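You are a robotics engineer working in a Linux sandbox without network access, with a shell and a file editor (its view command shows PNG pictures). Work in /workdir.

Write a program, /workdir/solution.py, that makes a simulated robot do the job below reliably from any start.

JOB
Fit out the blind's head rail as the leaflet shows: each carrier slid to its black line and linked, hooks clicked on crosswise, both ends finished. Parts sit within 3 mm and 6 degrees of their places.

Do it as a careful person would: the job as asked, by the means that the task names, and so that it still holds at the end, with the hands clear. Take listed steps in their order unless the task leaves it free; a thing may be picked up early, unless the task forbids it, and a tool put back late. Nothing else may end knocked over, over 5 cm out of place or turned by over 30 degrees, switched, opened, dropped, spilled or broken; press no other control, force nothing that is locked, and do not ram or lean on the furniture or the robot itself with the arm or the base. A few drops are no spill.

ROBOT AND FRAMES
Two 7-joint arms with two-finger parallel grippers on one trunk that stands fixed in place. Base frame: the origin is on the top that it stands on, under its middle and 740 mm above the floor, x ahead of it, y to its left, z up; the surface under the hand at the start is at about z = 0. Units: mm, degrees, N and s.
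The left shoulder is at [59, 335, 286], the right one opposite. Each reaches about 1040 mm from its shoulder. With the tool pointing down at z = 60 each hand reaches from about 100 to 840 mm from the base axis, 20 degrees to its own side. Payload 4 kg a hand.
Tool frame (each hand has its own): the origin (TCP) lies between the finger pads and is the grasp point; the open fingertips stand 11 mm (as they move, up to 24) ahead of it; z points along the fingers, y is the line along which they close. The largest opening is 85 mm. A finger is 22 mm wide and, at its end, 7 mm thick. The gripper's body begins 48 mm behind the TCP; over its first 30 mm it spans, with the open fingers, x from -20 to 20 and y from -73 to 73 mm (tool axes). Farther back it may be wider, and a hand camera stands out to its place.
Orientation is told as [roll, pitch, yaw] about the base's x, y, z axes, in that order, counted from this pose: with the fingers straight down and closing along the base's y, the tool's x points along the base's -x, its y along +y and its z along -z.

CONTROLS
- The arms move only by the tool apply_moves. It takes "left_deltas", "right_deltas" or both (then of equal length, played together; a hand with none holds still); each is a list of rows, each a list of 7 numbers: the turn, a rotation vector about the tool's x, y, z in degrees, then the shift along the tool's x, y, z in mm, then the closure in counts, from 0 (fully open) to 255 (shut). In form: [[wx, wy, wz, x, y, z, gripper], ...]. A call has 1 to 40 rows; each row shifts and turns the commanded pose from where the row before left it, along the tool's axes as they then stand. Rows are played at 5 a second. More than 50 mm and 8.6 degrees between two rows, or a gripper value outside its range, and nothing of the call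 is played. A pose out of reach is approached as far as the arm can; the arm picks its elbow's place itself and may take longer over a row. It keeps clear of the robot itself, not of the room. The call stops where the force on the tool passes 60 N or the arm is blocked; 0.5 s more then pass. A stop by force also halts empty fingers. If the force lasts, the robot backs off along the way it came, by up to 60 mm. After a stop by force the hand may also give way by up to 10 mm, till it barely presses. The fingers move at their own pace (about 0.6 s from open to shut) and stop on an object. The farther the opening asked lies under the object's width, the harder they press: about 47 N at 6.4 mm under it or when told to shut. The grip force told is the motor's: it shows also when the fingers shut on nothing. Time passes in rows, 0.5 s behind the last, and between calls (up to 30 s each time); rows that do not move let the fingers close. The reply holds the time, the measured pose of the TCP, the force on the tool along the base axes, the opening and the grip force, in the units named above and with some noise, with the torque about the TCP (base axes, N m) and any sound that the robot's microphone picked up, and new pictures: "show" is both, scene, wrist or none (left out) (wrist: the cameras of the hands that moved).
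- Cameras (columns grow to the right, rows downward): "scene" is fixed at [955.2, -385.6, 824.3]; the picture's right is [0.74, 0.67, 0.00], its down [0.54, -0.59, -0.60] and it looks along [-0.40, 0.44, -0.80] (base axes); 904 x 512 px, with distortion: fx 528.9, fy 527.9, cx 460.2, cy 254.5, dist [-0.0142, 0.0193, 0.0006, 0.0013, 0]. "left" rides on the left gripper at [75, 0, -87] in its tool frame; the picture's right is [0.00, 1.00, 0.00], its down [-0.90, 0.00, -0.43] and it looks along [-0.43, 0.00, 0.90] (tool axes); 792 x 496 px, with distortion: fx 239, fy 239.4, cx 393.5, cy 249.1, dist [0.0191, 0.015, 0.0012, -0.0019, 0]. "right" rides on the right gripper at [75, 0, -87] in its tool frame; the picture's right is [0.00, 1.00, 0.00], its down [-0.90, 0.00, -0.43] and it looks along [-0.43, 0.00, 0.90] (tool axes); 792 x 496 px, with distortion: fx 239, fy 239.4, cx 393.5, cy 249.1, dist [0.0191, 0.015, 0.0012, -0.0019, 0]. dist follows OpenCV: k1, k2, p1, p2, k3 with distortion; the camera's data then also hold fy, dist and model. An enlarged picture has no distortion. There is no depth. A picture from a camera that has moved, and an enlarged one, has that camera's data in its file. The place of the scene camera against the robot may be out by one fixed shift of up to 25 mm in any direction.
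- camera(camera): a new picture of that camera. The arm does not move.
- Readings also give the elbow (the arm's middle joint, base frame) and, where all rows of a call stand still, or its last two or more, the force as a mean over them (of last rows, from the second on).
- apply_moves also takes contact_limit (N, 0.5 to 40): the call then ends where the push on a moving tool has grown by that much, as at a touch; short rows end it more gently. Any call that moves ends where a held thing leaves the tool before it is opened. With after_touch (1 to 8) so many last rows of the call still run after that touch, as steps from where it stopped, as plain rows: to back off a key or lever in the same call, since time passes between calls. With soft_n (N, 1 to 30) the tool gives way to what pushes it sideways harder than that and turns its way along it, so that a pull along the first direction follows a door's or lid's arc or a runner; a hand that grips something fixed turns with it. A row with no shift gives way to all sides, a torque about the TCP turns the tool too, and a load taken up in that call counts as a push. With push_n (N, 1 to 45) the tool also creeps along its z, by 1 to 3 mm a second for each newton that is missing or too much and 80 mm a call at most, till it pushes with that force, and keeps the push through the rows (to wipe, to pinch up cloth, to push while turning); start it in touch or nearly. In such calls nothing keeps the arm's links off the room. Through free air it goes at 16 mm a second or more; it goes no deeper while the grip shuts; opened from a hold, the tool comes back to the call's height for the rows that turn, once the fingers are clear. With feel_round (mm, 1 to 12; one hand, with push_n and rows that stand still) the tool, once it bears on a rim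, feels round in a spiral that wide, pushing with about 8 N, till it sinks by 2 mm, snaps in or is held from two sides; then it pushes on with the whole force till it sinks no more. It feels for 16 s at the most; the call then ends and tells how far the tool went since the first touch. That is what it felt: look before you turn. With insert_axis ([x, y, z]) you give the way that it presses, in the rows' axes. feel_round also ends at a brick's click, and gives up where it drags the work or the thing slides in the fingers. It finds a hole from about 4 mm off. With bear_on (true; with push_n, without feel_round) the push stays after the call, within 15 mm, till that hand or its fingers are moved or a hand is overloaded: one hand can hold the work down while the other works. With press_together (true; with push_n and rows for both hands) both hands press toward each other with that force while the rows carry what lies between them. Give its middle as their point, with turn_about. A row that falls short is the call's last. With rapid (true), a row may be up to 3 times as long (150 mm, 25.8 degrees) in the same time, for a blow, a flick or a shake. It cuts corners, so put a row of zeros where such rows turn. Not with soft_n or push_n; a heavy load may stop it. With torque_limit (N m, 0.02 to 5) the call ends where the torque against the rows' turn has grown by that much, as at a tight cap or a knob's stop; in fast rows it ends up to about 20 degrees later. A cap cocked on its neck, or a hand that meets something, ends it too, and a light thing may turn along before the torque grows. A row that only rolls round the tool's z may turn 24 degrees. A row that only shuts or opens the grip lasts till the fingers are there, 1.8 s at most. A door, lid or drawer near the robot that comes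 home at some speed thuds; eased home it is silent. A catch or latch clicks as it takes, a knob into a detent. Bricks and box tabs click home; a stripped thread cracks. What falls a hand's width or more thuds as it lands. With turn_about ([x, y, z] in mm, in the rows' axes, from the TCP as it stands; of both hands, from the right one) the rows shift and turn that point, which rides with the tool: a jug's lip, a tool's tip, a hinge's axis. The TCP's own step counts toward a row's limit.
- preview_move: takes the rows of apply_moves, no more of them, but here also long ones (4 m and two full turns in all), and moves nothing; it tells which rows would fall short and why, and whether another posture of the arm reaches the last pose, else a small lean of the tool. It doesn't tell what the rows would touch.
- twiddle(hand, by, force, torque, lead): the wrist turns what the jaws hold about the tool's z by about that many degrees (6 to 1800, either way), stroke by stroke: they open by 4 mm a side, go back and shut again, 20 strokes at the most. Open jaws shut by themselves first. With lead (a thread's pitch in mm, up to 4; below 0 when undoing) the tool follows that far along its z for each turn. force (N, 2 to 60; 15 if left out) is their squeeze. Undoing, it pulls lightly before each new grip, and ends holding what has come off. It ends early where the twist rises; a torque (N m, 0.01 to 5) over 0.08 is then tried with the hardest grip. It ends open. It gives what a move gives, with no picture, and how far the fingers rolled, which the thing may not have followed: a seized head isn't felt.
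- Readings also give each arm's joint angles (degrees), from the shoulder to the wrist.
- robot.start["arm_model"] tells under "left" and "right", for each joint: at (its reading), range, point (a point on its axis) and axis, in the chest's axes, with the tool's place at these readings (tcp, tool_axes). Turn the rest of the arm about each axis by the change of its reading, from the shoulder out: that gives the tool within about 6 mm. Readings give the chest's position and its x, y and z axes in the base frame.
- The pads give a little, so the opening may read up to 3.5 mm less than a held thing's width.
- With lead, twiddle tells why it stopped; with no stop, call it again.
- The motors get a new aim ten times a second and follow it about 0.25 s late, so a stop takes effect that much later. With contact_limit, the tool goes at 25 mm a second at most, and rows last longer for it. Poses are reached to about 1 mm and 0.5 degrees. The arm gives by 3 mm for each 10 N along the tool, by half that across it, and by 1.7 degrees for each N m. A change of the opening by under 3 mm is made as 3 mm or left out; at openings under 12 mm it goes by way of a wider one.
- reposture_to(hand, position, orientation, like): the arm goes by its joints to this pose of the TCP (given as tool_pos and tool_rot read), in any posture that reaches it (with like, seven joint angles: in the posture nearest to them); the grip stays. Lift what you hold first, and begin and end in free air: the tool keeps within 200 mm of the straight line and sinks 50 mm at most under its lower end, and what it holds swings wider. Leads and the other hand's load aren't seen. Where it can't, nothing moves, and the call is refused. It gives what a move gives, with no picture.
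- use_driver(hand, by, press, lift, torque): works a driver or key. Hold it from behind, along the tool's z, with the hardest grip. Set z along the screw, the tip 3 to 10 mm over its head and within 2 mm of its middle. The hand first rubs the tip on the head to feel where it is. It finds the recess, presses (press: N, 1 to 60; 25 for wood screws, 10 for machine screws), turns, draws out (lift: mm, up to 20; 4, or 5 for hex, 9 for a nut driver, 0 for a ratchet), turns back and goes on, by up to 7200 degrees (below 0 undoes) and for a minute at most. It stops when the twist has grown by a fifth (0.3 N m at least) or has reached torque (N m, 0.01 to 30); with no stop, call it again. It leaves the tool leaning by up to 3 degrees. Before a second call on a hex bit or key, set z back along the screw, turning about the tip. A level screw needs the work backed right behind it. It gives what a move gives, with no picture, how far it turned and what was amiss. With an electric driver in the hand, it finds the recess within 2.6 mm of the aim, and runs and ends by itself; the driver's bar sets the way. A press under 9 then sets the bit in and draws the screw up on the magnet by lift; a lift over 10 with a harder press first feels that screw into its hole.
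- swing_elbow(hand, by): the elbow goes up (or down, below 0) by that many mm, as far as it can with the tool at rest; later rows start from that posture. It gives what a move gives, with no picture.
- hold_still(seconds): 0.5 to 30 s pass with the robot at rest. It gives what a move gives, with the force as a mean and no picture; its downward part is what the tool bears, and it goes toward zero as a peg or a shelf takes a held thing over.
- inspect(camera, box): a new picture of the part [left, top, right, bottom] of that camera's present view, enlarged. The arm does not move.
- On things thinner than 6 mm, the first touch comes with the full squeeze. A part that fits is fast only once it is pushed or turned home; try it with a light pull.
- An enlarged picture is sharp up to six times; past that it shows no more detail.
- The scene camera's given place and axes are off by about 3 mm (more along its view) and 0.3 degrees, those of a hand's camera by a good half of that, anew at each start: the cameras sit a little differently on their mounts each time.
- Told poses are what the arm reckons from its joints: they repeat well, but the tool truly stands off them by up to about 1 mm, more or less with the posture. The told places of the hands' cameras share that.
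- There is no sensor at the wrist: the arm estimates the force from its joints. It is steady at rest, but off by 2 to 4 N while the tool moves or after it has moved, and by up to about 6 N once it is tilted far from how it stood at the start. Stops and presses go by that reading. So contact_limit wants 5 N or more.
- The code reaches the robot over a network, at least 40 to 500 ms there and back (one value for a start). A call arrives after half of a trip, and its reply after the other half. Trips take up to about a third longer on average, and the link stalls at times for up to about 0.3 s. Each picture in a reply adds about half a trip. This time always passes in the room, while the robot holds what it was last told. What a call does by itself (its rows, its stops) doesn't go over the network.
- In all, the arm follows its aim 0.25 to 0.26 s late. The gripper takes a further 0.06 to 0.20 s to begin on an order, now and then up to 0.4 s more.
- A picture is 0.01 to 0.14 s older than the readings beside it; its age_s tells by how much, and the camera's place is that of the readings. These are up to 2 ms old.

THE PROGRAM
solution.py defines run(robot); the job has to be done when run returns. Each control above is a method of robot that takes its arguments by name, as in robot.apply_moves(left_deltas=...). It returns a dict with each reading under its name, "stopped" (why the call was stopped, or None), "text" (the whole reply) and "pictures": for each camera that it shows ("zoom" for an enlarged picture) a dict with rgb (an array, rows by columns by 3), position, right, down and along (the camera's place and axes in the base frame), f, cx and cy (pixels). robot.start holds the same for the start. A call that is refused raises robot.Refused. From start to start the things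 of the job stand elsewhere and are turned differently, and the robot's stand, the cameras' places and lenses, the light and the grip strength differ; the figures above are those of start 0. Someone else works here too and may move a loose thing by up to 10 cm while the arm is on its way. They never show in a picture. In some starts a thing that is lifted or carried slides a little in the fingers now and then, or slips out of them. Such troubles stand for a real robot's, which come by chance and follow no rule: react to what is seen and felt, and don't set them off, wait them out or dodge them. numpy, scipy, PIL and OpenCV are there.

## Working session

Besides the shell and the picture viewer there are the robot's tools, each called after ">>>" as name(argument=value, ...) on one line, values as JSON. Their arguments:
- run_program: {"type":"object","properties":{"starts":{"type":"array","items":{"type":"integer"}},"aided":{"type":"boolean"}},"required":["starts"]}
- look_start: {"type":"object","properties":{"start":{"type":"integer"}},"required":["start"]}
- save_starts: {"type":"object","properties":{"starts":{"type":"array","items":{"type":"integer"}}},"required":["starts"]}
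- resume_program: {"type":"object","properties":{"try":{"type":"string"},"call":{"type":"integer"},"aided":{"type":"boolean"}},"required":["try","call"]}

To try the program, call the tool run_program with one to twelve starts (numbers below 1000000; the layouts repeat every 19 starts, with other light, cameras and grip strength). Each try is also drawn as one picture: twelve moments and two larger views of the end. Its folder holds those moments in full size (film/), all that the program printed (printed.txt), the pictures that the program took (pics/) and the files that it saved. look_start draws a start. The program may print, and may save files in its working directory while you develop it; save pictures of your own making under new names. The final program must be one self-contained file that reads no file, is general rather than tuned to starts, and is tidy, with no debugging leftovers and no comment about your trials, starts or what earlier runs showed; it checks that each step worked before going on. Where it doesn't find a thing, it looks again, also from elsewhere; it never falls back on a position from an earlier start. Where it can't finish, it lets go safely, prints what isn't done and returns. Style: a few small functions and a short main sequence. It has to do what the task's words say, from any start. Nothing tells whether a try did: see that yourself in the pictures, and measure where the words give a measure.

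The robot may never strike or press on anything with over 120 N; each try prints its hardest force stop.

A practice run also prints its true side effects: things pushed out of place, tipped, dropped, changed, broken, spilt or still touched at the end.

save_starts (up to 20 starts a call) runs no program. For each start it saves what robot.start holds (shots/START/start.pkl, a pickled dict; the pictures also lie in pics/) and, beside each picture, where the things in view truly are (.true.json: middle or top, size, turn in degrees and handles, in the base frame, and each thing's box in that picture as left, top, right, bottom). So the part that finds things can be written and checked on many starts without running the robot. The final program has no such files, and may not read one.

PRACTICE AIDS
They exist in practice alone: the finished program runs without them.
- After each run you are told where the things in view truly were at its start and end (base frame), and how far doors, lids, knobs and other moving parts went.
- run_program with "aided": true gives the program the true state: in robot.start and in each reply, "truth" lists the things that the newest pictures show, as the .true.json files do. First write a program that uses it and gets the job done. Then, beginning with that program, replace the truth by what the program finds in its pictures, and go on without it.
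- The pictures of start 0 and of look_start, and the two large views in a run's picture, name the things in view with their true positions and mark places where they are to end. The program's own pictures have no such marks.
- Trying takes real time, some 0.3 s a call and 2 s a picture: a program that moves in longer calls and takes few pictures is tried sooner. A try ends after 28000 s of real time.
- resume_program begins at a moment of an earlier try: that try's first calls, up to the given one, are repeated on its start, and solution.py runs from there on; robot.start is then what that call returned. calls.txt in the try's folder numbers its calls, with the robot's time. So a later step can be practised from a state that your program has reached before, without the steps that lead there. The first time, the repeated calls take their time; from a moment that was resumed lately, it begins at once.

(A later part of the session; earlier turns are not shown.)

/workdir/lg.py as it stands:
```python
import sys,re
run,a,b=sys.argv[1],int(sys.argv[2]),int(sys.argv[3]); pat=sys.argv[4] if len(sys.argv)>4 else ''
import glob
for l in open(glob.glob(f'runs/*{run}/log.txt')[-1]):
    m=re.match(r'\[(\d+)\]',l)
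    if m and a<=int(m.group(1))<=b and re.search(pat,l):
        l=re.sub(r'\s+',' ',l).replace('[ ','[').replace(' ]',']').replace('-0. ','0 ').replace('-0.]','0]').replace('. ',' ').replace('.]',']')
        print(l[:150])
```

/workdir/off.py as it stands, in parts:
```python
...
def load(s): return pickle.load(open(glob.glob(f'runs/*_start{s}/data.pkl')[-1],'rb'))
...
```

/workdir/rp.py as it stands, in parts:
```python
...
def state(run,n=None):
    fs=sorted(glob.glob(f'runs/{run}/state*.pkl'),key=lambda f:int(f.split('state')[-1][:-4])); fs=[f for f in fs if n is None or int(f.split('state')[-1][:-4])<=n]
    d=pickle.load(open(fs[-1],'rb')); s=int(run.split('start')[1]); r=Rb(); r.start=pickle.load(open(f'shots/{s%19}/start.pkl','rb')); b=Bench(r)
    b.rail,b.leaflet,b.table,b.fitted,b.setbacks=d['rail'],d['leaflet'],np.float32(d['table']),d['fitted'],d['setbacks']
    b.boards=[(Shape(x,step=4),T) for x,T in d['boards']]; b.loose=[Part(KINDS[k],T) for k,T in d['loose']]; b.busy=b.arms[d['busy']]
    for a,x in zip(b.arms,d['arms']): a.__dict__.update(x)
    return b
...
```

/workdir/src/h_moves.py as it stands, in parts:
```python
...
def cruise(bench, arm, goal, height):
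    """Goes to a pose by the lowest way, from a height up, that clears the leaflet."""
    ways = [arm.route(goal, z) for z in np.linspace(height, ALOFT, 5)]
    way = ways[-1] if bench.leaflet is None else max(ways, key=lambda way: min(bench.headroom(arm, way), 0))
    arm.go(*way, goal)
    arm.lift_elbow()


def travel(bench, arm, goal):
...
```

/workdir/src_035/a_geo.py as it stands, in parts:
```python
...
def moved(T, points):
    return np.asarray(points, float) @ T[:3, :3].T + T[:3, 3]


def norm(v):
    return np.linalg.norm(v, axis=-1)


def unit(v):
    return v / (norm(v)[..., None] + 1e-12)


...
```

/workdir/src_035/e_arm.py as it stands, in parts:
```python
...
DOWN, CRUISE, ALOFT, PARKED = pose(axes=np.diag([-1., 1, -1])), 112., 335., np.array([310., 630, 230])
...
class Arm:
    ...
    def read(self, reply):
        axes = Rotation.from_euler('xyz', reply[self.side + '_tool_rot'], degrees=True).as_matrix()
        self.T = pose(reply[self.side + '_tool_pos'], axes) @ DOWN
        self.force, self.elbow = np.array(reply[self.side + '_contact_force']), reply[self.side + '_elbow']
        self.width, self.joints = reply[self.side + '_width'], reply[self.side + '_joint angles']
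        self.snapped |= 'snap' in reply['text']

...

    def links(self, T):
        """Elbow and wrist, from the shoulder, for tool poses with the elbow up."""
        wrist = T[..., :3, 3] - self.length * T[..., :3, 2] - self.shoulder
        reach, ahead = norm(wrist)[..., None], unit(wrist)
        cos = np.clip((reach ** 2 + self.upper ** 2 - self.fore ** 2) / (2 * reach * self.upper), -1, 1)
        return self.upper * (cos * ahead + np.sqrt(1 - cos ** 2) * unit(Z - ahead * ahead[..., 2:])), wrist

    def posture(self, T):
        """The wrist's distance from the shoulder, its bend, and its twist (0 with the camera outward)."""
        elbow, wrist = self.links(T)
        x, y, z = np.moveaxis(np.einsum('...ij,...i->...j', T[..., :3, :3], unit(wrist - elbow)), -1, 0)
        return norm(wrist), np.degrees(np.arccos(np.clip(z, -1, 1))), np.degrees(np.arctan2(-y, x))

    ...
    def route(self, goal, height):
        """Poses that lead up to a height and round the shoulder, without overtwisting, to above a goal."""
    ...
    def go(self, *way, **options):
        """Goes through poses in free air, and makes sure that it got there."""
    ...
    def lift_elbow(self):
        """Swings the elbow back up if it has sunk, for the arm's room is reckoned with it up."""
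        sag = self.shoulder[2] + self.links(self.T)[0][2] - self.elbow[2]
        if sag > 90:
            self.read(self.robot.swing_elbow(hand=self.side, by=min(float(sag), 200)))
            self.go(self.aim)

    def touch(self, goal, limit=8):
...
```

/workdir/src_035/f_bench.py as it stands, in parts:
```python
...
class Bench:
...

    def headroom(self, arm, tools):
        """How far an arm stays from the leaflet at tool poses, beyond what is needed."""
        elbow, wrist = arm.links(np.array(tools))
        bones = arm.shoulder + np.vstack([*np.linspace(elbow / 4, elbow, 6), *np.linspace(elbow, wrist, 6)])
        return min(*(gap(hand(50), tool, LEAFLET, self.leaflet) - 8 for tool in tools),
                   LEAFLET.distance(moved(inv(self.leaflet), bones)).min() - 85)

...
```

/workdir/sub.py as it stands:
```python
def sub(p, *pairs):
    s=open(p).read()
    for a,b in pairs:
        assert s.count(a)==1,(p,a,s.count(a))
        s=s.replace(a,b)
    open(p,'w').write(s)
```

```bash
cd /workdir; cat > t20.py <<'E'
import glob,re
for f in sorted(glob.glob('runs/035*/log.txt')):
    last={}; flag={}
    for l in open(f):
        m=re.match(r'\[(\d+)\]\s+([lr]) \[(.*?)\] e .* p \[(.*?)\](.*)',l)
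        if m:
            a=m.group(2); cur=([round(float(v)) for v in m.group(3).split()],[int(v) for v in m.group(4).split()])
            if 'elbow' in m.group(5) and not flag.get(a): print(f[14:17],m.group(1),a,last.get(a),'->',cur,re.sub(r'\s+',' ',m.group(5))[:62])
            flag[a]='elbow' in m.group(5); last[a]=cur
        if 'SWING' in l: print('    ',re.sub(r'\.\d+','',l)[:140].strip())
E
python3 t20.py
```

```text
159 516 r ([517, 93, 120], [644, 69, 13]) -> ([600, 24, 112], [723, 105, -104])  J[ 5 85 -45 23 -10 98 97] elbow [478.2, -301.0, 327.1] 
159 570 r ([607, 176, 106], [657, 49, 18]) -> ([686, 112, 111], [636, 61, -127])  J[ -7 82 -61 61 -8 36 96] elbow [472.0, -388.1, 348.1] 
     [571] SWING {'hand': 'right', 'by': 93} [449, -277, 438] [8, 69, -14, 61, -67, 53, 125] None
159 573 r ([686, 112, 112], [637, 61, -127]) -> ([686, 112, 41], [645, 60, -132])  J[ 8 77 -16 59 -68 52 131] elbow [466.0, -278.1, 384.9] 
159 612 r ([582, 40, 145], [672, 90, -122]) -> ([581, 40, 57], [676, 87, -127])  J[ 9 76 -8 48 -48 84 126] elbow [464.8, -273.0, 386.1] 
159 658 l ([423, -86, 121], [576, 59, 11]) -> ([414, -96, 112], [515, 71, 148])  J[-15 88 -77 91 22 41 80] elbow [462.9, 451.0, 310.0] 
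     [659] SWING {'hand': 'left', 'by': 200} [416, 284, 504] [8, 59, -19, 92, -58, 58, 141] None
159 703 l ([590, 80, 144], [534, 79, 148]) -> ([590, 81, 67], [551, 79, 153])  J[-22 75 -30 83 -54 58 144] elbow [433.0, 491.0, 395.9] 
159 776 r ([288, -5, 98], [419, 38, 9]) -> ([311, -630, 228], [466, 61, 0])  J[ -4 26 66 104 -25 67 28] elbow [246.0, -350.0, 663.2] 
159 823 r ([288, -5, 98], [419, 38, 9]) -> ([312, -630, 229], [465, 61, 0])  J[ -3 26 68 104 -26 68 29] elbow [248.0, -349.0, 661.8] 
172 1 r None -> ([456, -297, 335], [538, 80, -175])  J[-45 33 -84 86 33 90 142] elbow [211.9, -497.2, 641.1] 
172 329 l ([427, 278, 95], [448, 52, 84]) -> ([311, 630, 230], [464, 61, 0])  J[ -6 23 62 104 -22 66 25] elbow [231.1, 356.1, 670.1] 
172 355 l ([421, -130, 85], [599, 59, 38]) -> ([312, 631, 228], [464, 61, 0])  J[ -7 23 60 104 -23 66 25] elbow [230.1, 359.0, 669.9] 
172 441 l ([444, -36, 117], [553, 56, -14]) -> ([312, 631, 230], [465, 62, 0])  J[ -6 23 61 104 -22 66 24] elbow [229.0, 357.3, 669.9] 
172 451 r ([504, -109, 37], [651, 89, -8]) -> ([590, 237, 145], [613, 50, -117])  J[ 8 71 -51 68 -18 26 86] elbow [453.0, -284.1, 427.9] 
172 503 r ([510, 232, 104], [631, 44, -13]) -> ([593, 212, 112], [617, 57, -117])  J[ 2 81 -61 67 -7 29 81] elbow [475.1, -328.1, 357.0] 
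     [504] SWING {'hand': 'right', 'by': 101} [423, -205, 458] [19, 66, -11, 68, -75, 50, 116] None
172 506 r ([592, 212, 112], [616, 57, -117]) -> ([592, 212, 44], [624, 57, -123])  J[ 20 73 -12 66 -77 50 123] elbow [441.0, -199.0, 406.9] 
172 567 r ([540, -475, 113], [522, 51, -17]) -> ([581, -467, 112], [696, 111, -121])  J[-38 75 -8 38 -34 109 119] elbow [379.0, -582.1, 392.8] 
172 623 r ([540, -476, 114], [523, 52, -16]) -> ([577, -466, 112], [686, 108, -122])  J[-40 74 -15 43 -29 105 117] elbow [364.0, -595.9, 401.9] 
172 686 l ([590, -100, 56], [560, 56, 139]) -> ([590, -99, 34], [565, 56, 141])  J[ 2 71 -27 80 -64 38 135] elbow [456.1, 318.8, 428.1] 
172 728 l ([523, 499, 145], [581, 97, 147]) -> ([524, 499, 44], [600, 93, 153])  J[-56 77 -9 70 -48 89 148] elbow [286.0, 671.0, 382.9] 
176 1 r None -> ([498, -335, 336], [569, 82, 180])  J[-43 39 -82 79 38 94 146] elbow [241.1, -514.1, 618.2] 
176 276 r ([572, -82, 112], [589, 60, -4]) -> ([597, -64, 112], [677, 96, -128])  J[-14 84 -64 47 7 85 103] elbow [461.8, -441.9, 337.0] 
176 519 r ([550, -152, 37], [520, 53, 25]) -> ([550, -303, 145], [566, 94, -148])  J[-58 83 -65 79 -5 69 109] elbow [272.0, -688.8, 342.1] 
     [520] SWING {'hand': 'right', 'by': 134} [363, -554, 473] [-35, 63, -12, 80, -50, 87, 144] None
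176 522 r ([550, -303, 144], [565, 94, -148]) -> ([550, -304, 51], [582, 90, -154])  J[-35 74 -11 76 -50 84 150] elbow [389.0, -567.1, 400.1] 
176 584 r ([515, -504, 112], [653, 104, -136]) -> ([515, -504, 40], [658, 100, -140])  J[-42 75 1 54 -36 101 140] elbow [359.0, -605.2, 395.1] 
176 646 r ([551, -197, 37], [551, 67, 15]) -> ([550, -277, 145], [591, 91, 142])  J[ 65 78 75 77 -13 76 -96] elbow [245.9, 38.9, 367.0] 
     [647] SWING {'hand': 'right', 'by': 140} [322, -84, 503] [44, 58, 21, 75, 33, 82, -132] None
176 694 r ([531, -223, 121], [509, 51, -17]) -> ([561, -197, 112], [685, 111, -127])  J[-24 88 -70 43 14 104 100] elbow [441.0, -508.1, 303.9] 
178 1 r None -> ([473, -267, 335], [553, 81, -171])  J[-37 35 -81 82 34 91 139] elbow [240.0, -479.0, 636.0] 
178 536 r ([579, 44, 145], [664, 83, -116]) -> ([579, 43, 59], [659, 77, -122])  J[ 2 74 -41 54 -5 68 104] elbow [464.1, -325.1, 405.0] 
178 604 l ([358, -59, 35], [594, 71, 6]) -> ([599, 440, 145], [537, 84, 148])  J[-67 71 -44 86 -37 58 129] elbow [206.9, 698.0, 426.9] 
178 653 r ([607, 175, 105], [657, 49, 18]) -> ([678, 114, 112], [594, 49, -146])  J[ -7 76 -56 73 -14 20 108] elbow [461.9, -386.1, 396.1] 
178 693 r ([241, -172, 29], [410, 59, 28]) -> ([581, 41, 144], [674, 91, -122])  J[ 0 73 -36 48 -24 80 110] elbow [461.1, -335.0, 414.1] 
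178 741 l ([347, -142, 122], [576, 59, 1]) -> ([435, -98, 112], [547, 74, 143])  J[-10 77 -60 84 -7 46 104] elbow [462.0, 406.9, 383.9] 
     [742] SWING {'hand': 'left', 'by': 117} [413, 247, 499] [14, 59, -9, 85, -61, 68, 140] None
178 783 l ([680, 377, 144], [564, 80, 143]) -> ([680, 378, 59], [580, 79, 149])  J[-41 74 -14 76 -69 70 146] elbow [362.9, 597.8, 401.0] 
178 849 l ([440, 154, 98], [438, 40, -72]) -> ([310, 629, 231], [464, 62, 0])  J[ -4 25 66 104 -24 67 27] elbow [240.1, 349.8, 666.1] 
178 905 l ([439, 154, 98], [438, 40, -72]) -> ([310, 630, 231], [462, 61, 0])  J[ -4 24 64 105 -23 66 26] elbow [235.0, 351.1, 668.0] 
181 1 r None -> ([480, -256, 335], [560, 82, -169])  J[-34 34 -77 81 33 90 139] elbow [245.0, -464.9, 639.0] 
181 304 l ([540, 316, 129], [505, 52, -2]) -> ([569, 250, 112], [534, 53, -99])  J[ 42 52 62 90 -48 68 -61] elbow [313.2, 113.0, 542.1] 
181 330 l ([434, 279, 95], [457, 53, 86]) -> ([309, 629, 230], [461, 61, 0])  J[ -3 25 67 105 -25 67 28] elbow [244.0, 347.7, 664.0] 
181 356 l ([407, -130, 85], [590, 57, 40]) -> ([308, 630, 229], [461, 61, 0])  J[ -3 26 68 105 -26 67 29] elbow [246.8, 348.0, 663.0] 
181 430 l ([462, -231, 29], [620, 47, 87]) -> ([579, 134, 157], [574, 80, -136])  J[ 82 80 84 81 -24 63 -79] elbow [129.9, -79.9, 348.9] STOP t
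181 467 r ([496, 228, 26], [559, 22, -92]) -> ([591, 147, 145], [575, 55, -126])  J[ -5 72 -59 78 -8 26 84] elbow [455.0, -375.8, 423.1] 
     [468] SWING {'hand': 'right', 'by': 96} [401, -246, 516] [14, 56, -12, 79, -72, 47, 124] None
181 474 r ([590, 121, 46], [571, 55, -139]) -> ([309, -630, 231], [463, 61, 1])  J[ -1 26 71 105 -27 68 30] elbow [253.2, -342.9, 660.2] 
181 578 r ([598, -269, 112], [617, 92, -128]) -> ([598, -269, 42], [627, 89, -132])  J[-20 74 1 64 -53 90 133] elbow [437.1, -476.0, 403.9] 
181 634 r ([599, -269, 112], [629, 94, -125]) -> ([599, -269, 42], [637, 91, -129])  J[-24 75 -8 61 -46 88 127] elbow [431.1, -497.9, 393.1] 
181 684 r ([590, -268, 42], [586, 81, -147]) -> ([590, -241, 29], [579, 78, -149])  J[-25 71 -9 77 -52 73 146] elbow [418.0, -501.1, 424.9] 
181 724 r ([425, 195, 112], [659, 71, 59]) -> ([310, -630, 230], [464, 61, 1])  J[ -4 24 64 104 -24 66 26] elbow [236.1, -353.0, 668.0] 
181 735 l ([546, 500, 145], [610, 93, 139]) -> ([546, 499, 44], [615, 87, 146])  J[-56 74 -25 66 -26 79 133] elbow [278.0, 667.9, 408.1] 
187 1 r None -> ([448, -307, 335], [532, 80, -176])  J[-48 36 -90 88 36 92 139] elbow [212.9, -515.9, 630.9] 
187 468 r ([551, -456, 113], [529, 52, 16]) -> ([573, -476, 112], [655, 101, 138])  J[ 30 80 60 58 -1 88 -110] elbow [422.8, -129.1, 356.0] 
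187 518 r ([552, -457, 113], [530, 52, 16]) -> ([569, -475, 112], [639, 97, 145])  J[ 34 81 65 63 -4 83 -112] elbow [409.1, -104.2, 348.0] 
     [519] SWING {'hand': 'right', 'by': 93} [433, -207, 436] [19, 68, 21, 62, 32, 89, -136] None
187 521 r ([569, -475, 112], [639, 97, 145]) -> ([569, -474, 35], [648, 94, 149])  J[ 19 77 21 59 31 86 -140] elbow [450.0, -203.0, 379.9] 
187 554 r ([473, -372, 121], [444, 44, -5]) -> ([525, -361, 112], [657, 110, -135])  J[-46 87 -71 53 16 103 100] elbow [342.9, -640.0, 311.0] 
     [555] SWING {'hand': 'right', 'by': 113} [394, -550, 417] [-32, 72, -18, 54, -23, 105, 127] None
187 639 r ([559, -375, 121], [525, 53, -5]) -> ([590, -368, 112], [621, 93, -140])  J[-48 73 -40 65 -19 80 121] elbow [324.0, -633.0, 412.0] 
187 680 r ([410, -298, 32], [432, 49, -34]) -> ([590, -344, 145], [620, 100, -141])  J[-49 76 -45 65 -23 82 122] elbow [321.3, -644.0, 388.0] 
187 750 l ([632, 331, 28], [650, 76, 4]) -> ([549, 381, 145], [583, 97, 147])  J[-55 72 -38 74 -28 81 129] elbow [281.9, 661.1, 421.0] 
187 787 l ([524, 337, 114], [482, 47, 0]) -> ([556, 429, 112], [636, 99, 142])  J[-49 72 -36 59 -15 91 126] elbow [317.0, 635.0, 419.1] 
189 1 r None -> ([440, -319, 335], [526, 80, -178])  J[-51 37 -93 89 37 92 139] elbow [206.0, -528.1, 626.9] 
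189 359 r ([583, 194, 58], [670, 62, 76]) -> ([577, 214, 37], [676, 60, 77])  J[ 29 72 -4 49 -49 58 -77] elbow [413.1, -143.0, 417.1] 
189 577 r ([392, -326, 27], [550, 81, 13]) -> ([521, 143, 144], [647, 80, -122])  J[ 5 72 -45 58 -19 65 104] elbow [457.9, -302.9, 419.9] 
189 633 r ([532, -222, 121], [510, 51, -17]) -> ([562, -198, 112], [687, 112, -128])  J[-18 79 -34 43 -16 104 116] elbow [451.2, -461.0, 368.9] 
189 684 r ([572, -218, 35], [576, 69, 28]) -> ([521, 163, 144], [653, 80, -120])  J[ 7 73 -47 56 -18 64 102] elbow [460.0, -290.1, 412.0] 
189 740 r ([531, -223, 121], [510, 51, -17]) -> ([554, -200, 112], [637, 97, -141])  J[-26 72 -42 61 -10 86 121] elbow [417.0, -510.9, 415.8] 
189 794 r ([476, -127, 121], [491, 49, -4]) -> ([562, -197, 112], [689, 112, -127])  J[-20 83 -49 42 -4 104 110] elbow [447.9, -483.0, 344.0] 
189 850 l ([533, 440, 144], [638, 104, 144]) -> ([534, 439, 45], [645, 98, 148])  J[-48 79 -34 56 -10 92 132] elbow [330.2, 641.0, 372.1] 
```

```bash
cd /workdir; cat > t21.py <<'E'
from rp import *
for run in ('035_start181','035_start176','035_start187'):
    b=state(run,430); print(run,moved(b.leaflet,[[0,-210,0],[0,210,0],[-150,-210,257],[-150,210,257]]).round().tolist(), b.arms[0].upper,b.arms[0].fore,b.arms[0].length)
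E
python3 t21.py; grep -E '^430|^ *430' runs/035_start181/calls.txt | cut -c1-300; grep -a 'blocked' runs/035_start181/log.txt | head -3 | cut -c1-400
```

```text
035_start181 [[330.0, -183.0, -0.0], [366.0, 236.0, 0.0], [180.0, -170.0, 257.0], [216.0, 248.0, 257.0]] 420.81393750682736 314.4071405041559 309.5003231016084
035_start176 [[310.0, -147.0, 0.0], [313.0, 273.0, -0.0], [160.0, -146.0, 257.0], [163.0, 274.0, 257.0]] 420.87401915537623 314.37259740632607 309.50006462034867
035_start187 [[366.0, -204.0, 0.0], [319.0, 213.0, -0.0], [217.0, -221.0, 257.0], [170.0, 197.0, 257.0]] 420.7495335707457 314.38132896213796 309.50008077543373
430 936.3 s apply_moves
[430]          l [579.3 133.9 157.2] e [ 0.6 -6.4 13.2] 2.7 F [-0.5  2.  -3.3] w 23.9 p [ 574   80 -136] J[ 82  80  84  81 -24  63 -79] elbow [129.9, -79.9, 348.9] STOP the arm was blocked (forearm on something ou
[430] TROUBLE put_on the left arm was stopped in row 38 (left hand): the arm was blocked (forearm on something outside); the commanded pose is now the measured one
```

```bash
cd /workdir; cat > t21.py <<'E'
from rp import *
seen={}
for run in sorted(glob.glob('runs/0[23]*')):
    s=int(run.split('start')[1])%19
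    if glob.glob(run+'/state*.pkl'):
        d=pickle.load(open(sorted(glob.glob(run+'/state*.pkl'),key=os.path.getmtime)[-1],'rb'))
        if d['leaflet'] is not None: seen[s]=(moved(d['leaflet'],[[-150,-210,257],[-150,210,257]])[:,:2].round().tolist(),moved(d['rail'],[[0,0,0],[430,0,0]])[:,:2].round().tolist())
for s in sorted(seen): print(s,*seen[s])
E
python3 t21.py
```

```text
0 [[233.0, -252.0], [202.0, 167.0]] [[420.0, 306.0], [426.0, -124.0]]
1 [[143.0, -183.0], [230.0, 228.0]] [[420.0, -186.0], [421.0, 244.0]]
2 [[245.0, -300.0], [158.0, 110.0]] [[432.0, -219.0], [442.0, 211.0]]
3 [[174.0, -89.0], [182.0, 331.0]] [[370.0, -138.0], [373.0, 292.0]]
4 [[171.0, -248.0], [116.0, 168.0]] [[360.0, -194.0], [372.0, 236.0]]
5 [[160.0, -146.0], [163.0, 274.0]] [[370.0, -238.0], [369.0, 192.0]]
6 [[128.0, -174.0], [170.0, 244.0]] [[367.0, -97.0], [362.0, 333.0]]
7 [[101.0, 97.0], [400.0, 393.0]] [[507.0, 223.0], [209.0, -87.0]]
8 [[164.0, -152.0], [205.0, 266.0]] [[421.0, -86.0], [421.0, 344.0]]
9 [[164.0, -229.0], [154.0, 191.0]] [[370.0, 135.0], [362.0, -295.0]]
10 [[180.0, -170.0], [215.0, 248.0]] [[403.0, -184.0], [429.0, 245.0]]
11 [[182.0, -251.0], [199.0, 169.0]] [[419.0, 167.0], [420.0, -263.0]]
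12 [[156.0, -202.0], [162.0, 218.0]] [[360.0, -230.0], [374.0, 200.0]]
13 [[215.0, -124.0], [192.0, 295.0]] [[418.0, -193.0], [422.0, 237.0]]
14 [[153.0, -165.0], [223.0, 249.0]] [[423.0, -204.0], [424.0, 226.0]]
15 [[169.0, -191.0], [138.0, 228.0]] [[359.0, -297.0], [369.0, 133.0]]
16 [[214.0, -219.0], [169.0, 198.0]] [[417.0, -283.0], [422.0, 147.0]]
17 [[136.0, -279.0], [144.0, 141.0]] [[367.0, -359.0], [365.0, 71.0]]
18 [[146.0, -157.0], [139.0, 263.0]] [[367.0, -242.0], [355.0, 188.0]]
```

```bash
cd /workdir; python3 - <<'E'
from sub import sub
sub('src/e_arm.py',('''    def links(self, T):
        """Elbow and wrist, from the shoulder, for tool poses with the elbow up."""
''','''    def links(self, T, swing=0.):
        """Elbow and wrist, from the shoulder, for tool poses with the elbow up, or swung left by some radians."""
'''),
("""        return self.upper * (cos * ahead + np.sqrt(1 - cos ** 2) * unit(Z - ahead * ahead[..., 2:])), wrist
""","""        out = np.cos(swing) * unit(Z - ahead * ahead[..., 2:]) + np.sin(swing) * unit(np.cross(Z, ahead))
        return self.upper * (cos * ahead + np.sqrt(1 - cos ** 2) * out), wrist
"""),
("""        if sag > 90:
            self.read(self.robot.swing_elbow(hand=self.side, by=min(float(sag), 200)))
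            self.go(self.aim)
""","""        if sag > 65:
            self.read(self.robot.swing_elbow(hand=self.side, by=min(float(sag), 200)))
"""))
sub('src/f_bench.py',('''    def headroom(self, arm, tools):
        """How far an arm stays from the leaflet at tool poses, beyond what is needed."""
        elbow, wrist = arm.links(np.array(tools))
''','''    def headroom(self, arm, tools, drift=0.):
        """How far an arm stays from the leaflet at tool poses, beyond what is needed.

        The elbow follows the twist of a tilted tool by a share, its drift."""
        T = np.array(tools)
        elbow, wrist = arm.links(T, drift * (np.radians(arm.posture(T)[2]) * norm(T[:, :2, 2]))[:, None])
'''))
sub('src/h_moves.py',('''    way = ways[-1] if bench.leaflet is None else max(ways, key=lambda way: min(bench.headroom(arm, way), 0))
    arm.go(*way, goal)
    arm.lift_elbow()
''','''    if bench.leaflet is not None:
        ways.sort(key=lambda way: -min(bench.headroom(arm, way), bench.headroom(arm, way, .7), 0))
    with contextlib.suppress(OutOfReach):
        arm.go(*ways[-1 if bench.leaflet is None else 0])
    arm.lift_elbow()
    arm.go(goal)
'''))
E
grep -n -E 'PUT_ON|TRUE_UP' runs/035_start181/log.txt | sed -n 5,10p; python3 lg.py 035_start181 408 419 'plan|seen|PUT'
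```

```text
567:[346] TRUE_UP 1
575:[350] TRUE_UP 0
584:[355] PUT_ON 7
620:[379] PUT_ON 8
650:[398] PUT_ON 9
681:[417] PUT_ON 10
[417] PUT_ON 10 
[417] plan link [479.1 -230.1 6.5] left cost 7.7 w 23.8 tilt 30 -> [590 160 8] 60 crowd 0.0 0.7s 
```

```bash
cd /workdir; python3 - <<'E'
from sub import sub
sub('src/h_moves.py',('''    """Goes to a pose by the lowest way, from a height up, that clears the leaflet."""
    ways = [arm.route(goal, z) for z in np.linspace(height, ALOFT, 5)]
    if bench.leaflet is not None:
        ways.sort(key=lambda way: -min(bench.headroom(arm, way), bench.headroom(arm, way, .7), 0))
    with contextlib.suppress(OutOfReach):
        arm.go(*ways[-1 if bench.leaflet is None else 0])
''','''    """Goes to a pose by the lowest way, from a height up, that clears the leaflet even if the elbow sinks."""
    way = arm.route(goal, ALOFT)
    if bench.leaflet is not None:
        way = max((arm.route(goal, z) for z in np.linspace(height, ALOFT, 5)),
                  key=lambda way: min(bench.headroom(arm, way), bench.headroom(arm, way, .7), 0))
    with contextlib.suppress(OutOfReach):
        arm.go(*way)
'''))
E
python3 res.py 035_start181 417 16 16
```

```text
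1535 solution.py
```

>>> resume_program(try="035_start181", call=417)

```text
start 181: the program ran to its end; ended at 1004 s after 48 calls; force stops 0; side effects: none; picture: runs/036_start181/film.png
truly, at the start (base frame, mm): blind head rail middle [416.0, 33.0, 22.0], turned 87.0 degrees; slat carrier middle [579.0, 130.0, 33.0], turned -160.0 degrees; slat carrier middle [476.0, 178.0, 29.0], turned 112.0 degrees; slat carrier middle [559.0, 223.0, 33.0], turned 179.0 degrees; slat carrier middle [440.0, 317.0, 25.0], turned 21.0 degrees; slat carrier middle [682.0, 95.0, 29.0], turned -84.0 degrees; red end stop middle [648.0, 189.0, 26.0], turned -126.0 degrees; grey end plug middle [660.0, 304.0, 24.0], turned -13.0 degrees; blue spacer link middle [479.0, -230.0, 7.0], turned -89.0 degrees; blue spacer link middle [588.0, -239.0, 15.0], turned 56.0 degrees; blue spacer link middle [599.0, -137.0, 15.0], turned 113.0 degrees; blue spacer link middle [635.0, -20.0, 15.0], turned 126.0 degrees; black slat hook middle [452.0, -290.0, 8.0], turned 147.0 degrees; black slat hook middle [528.0, -216.0, 25.0], turned 90.0 degrees; black slat hook middle [528.0, -160.0, 25.0], turned 90.0 degrees; black slat hook middle [537.0, -24.0, 16.0], turned 153.0 degrees
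truly, at the end (base frame, mm): blind head rail middle [416.0, 31.0, 22.0], turned 87.0 degrees; slat carrier middle [416.0, 32.0, 28.0], turned 87.0 degrees; slat carrier middle [421.0, 113.0, 28.0], turned -93.0 degrees; slat carrier middle [412.0, -48.0, 28.0], turned 87.0 degrees; slat carrier middle [407.0, -129.0, 28.0], turned -93.0 degrees; slat carrier middle [425.0, 194.0, 28.0], turned 87.0 degrees; red end stop middle [427.0, 226.0, 21.0], turned 87.0 degrees; grey end plug middle [427.0, 245.0, 16.0], turned 87.0 degrees; blue spacer link middle [422.0, 154.0, 46.0], turned 87.0 degrees; blue spacer link middle [418.0, 73.0, 46.0], turned 86.0 degrees; blue spacer link middle [414.0, -8.0, 46.0], turned -93.0 degrees; blue spacer link middle [410.0, -89.0, 46.0], turned -94.0 degrees; black slat hook middle [452.0, -290.0, 8.0], turned 147.0 degrees; black slat hook middle [528.0, -216.0, 25.0], turned 90.0 degrees; black slat hook middle [528.0, -160.0, 25.0], turned 90.0 degrees; black slat hook middle [537.0, -24.0, 16.0], turned 153.0 degrees
Not done or not sure: hook (part 12), hook (part 13), hook (part 14), hook (part 15), hook (part 16), wand eye (part 17)
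```

```bash
cd /workdir; python3 lg.py 036_start181 417 470 '^\S+\s+[lr] \[|SWING|TROUB' | cut -c1-150 | sed -n 1,24p
```

```text
[418] r [309.7 -629.9 231] e [-0.3 0.1 1] 0.1 F [1.7 0.6 -0.1] w 21.7 p [465 61 1] 
[419] r [309.9 -629.6 230.8] e [-0.1 0.4 0.8] 0.1 F [2.2 0 -0.8] w 21.7 p [464 61 0] 
[420] l [512.1 -176.8 111.6] e [0.4 -0.2 -0.4] 0.2 F [3.1 1.1 0] w 27.9 p [696 79 11] 
[421] l [512.5 -176.4 111.9] e [0.8 0.2 -0.1] 0.2 F [3.1 1.1 -0.1] w 27.9 p [696 79 11] 
[422] l [512.5 -176.4 111.8] e [0.8 0.2 0.3] 0.2 F [3.2 1.1 -0.1] w 27.9 p [696 79 11] 
[424] l [416.2 -231.6 112.4] e [-0.2 0 0.4] 0.2 F [3.8 2.2 -1.2] w 27.9 p [685 77 2] 
[425] l [416.6 -231.6 111.9] e [0.2 0 -0.1] 0.2 F [3.7 2.1 -1.1] w 27.9 p [685 77 2] 
[426] l [416.6 -231.6 111] e [0.2 0 -0.5] 0.2 F [3.9 2.3 -0.8] w 27.9 p [685 77 2] 
[429] l [447 -230.9 112.3] e [-0.2 -0.3 0.3] 0.2 F [1.9 -1.2 -0.3] w 32.9 p [620 54 92] 
[430] l [447.2 -230.7 112] e [0 -0.1 0] 0.2 F [1.9 -1.2 -0.3] w 32.9 p [620 54 92] 
[431] l [447.4 -230 55.5] e [0.2 0.6 0.3] 0.2 F [2 0.4 -1.2] w 32.9 p [613 49 88] 
[432] l [461.9 -229.9 29.3] e [-0.3 0.6 0.1] 0.2 F [2.2 -0.1 -0.3] w 32.9 p [618 47 87] 
[434] l [578.2 140.5 192.1] e [-0.5 0.2 0.4] 0.3 F [0.5 0.2 -2.4] w 23.9 p [578 84 -132] J[82 79 87 80 -21 66 -76] elbow [131.1, -78.2, 360.1] 
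[435] SWING {'hand': 'left', 'by': 184.74669858296636} [238.1, 46.1, 540.0] [58.9, 52.5, 21.3, 78.8, 43.0, 74.1, -124.2] None 
[436] l [578.2 140.7 144.8] e [-0.5 0.4 0.8] 0.2 F [0.2 1.6 -1.3] w 23.9 p [576 81 -136] 
[437] l [578.5 139.5 54.4] e [-0.2 -0.8 0.3] 0.2 F [0.1 1.1 1] w 23.9 p [581 77 -143] 
[438] l [578.1 140 31.9] e [-0.6 -0.3 0.2] 0.3 F [-0.5 0.5 -1] w 23.9 p [583 75 -145] 
[440] l [565.3 117 47.1] e [-0.2 -0.8 0.4] 0.2 F [0.9 1.2 -0.5] w 32.9 p [589 78 -144] 
[441] l [537.3 127.4 224] e [0.8 0 0.5] 0.3 F [3.2 -1.1 -2.7] w 32.9 p [577 70 6] 
[442] l [537.1 127 119.6] e [0.6 -0.4 -0.3] 0.3 F [2.3 0.5 -1.1] w 32.9 p [541 54 7] 
[444] l [591.4 222.6 119.7] e [-0.1 0 -0.2] 0.4 F [1 -0.5 -3.2] w 32.9 p [563 57 18] 
[445] l [591.4 222.1 120.1] e [-0.1 -0.5 0.2] 0.3 F [1.2 -0.4 -3.7] w 32.9 p [563 57 18] 
[448] l [589.2 159.7 111.9] e [-0.4 -0.2 -0.1] 0.2 F [2.3 0.6 -0.6] w 21.7 p [574 58 12] 
[449] l [589.4 160.1 111.5] e [-0.2 0.2 -0.5] 0.2 F [2.1 0.7 -0.5] w 21.7 p [574 58 12] 
```

```bash
cd /workdir; python3 - <<'E'
from sub import sub
sub('src/f_bench.py',("bones)).min() - 85)","bones)).min() - 85 - 35 * drift)"))
E
./build.sh dbg.py; rm -f log.txt; awk 'length>120' src/*.py; python3 -m pyflakes solution.py 2>&1 | head -3
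```

```text
1511 solution.py
python3.13: No module named pyflakes
```

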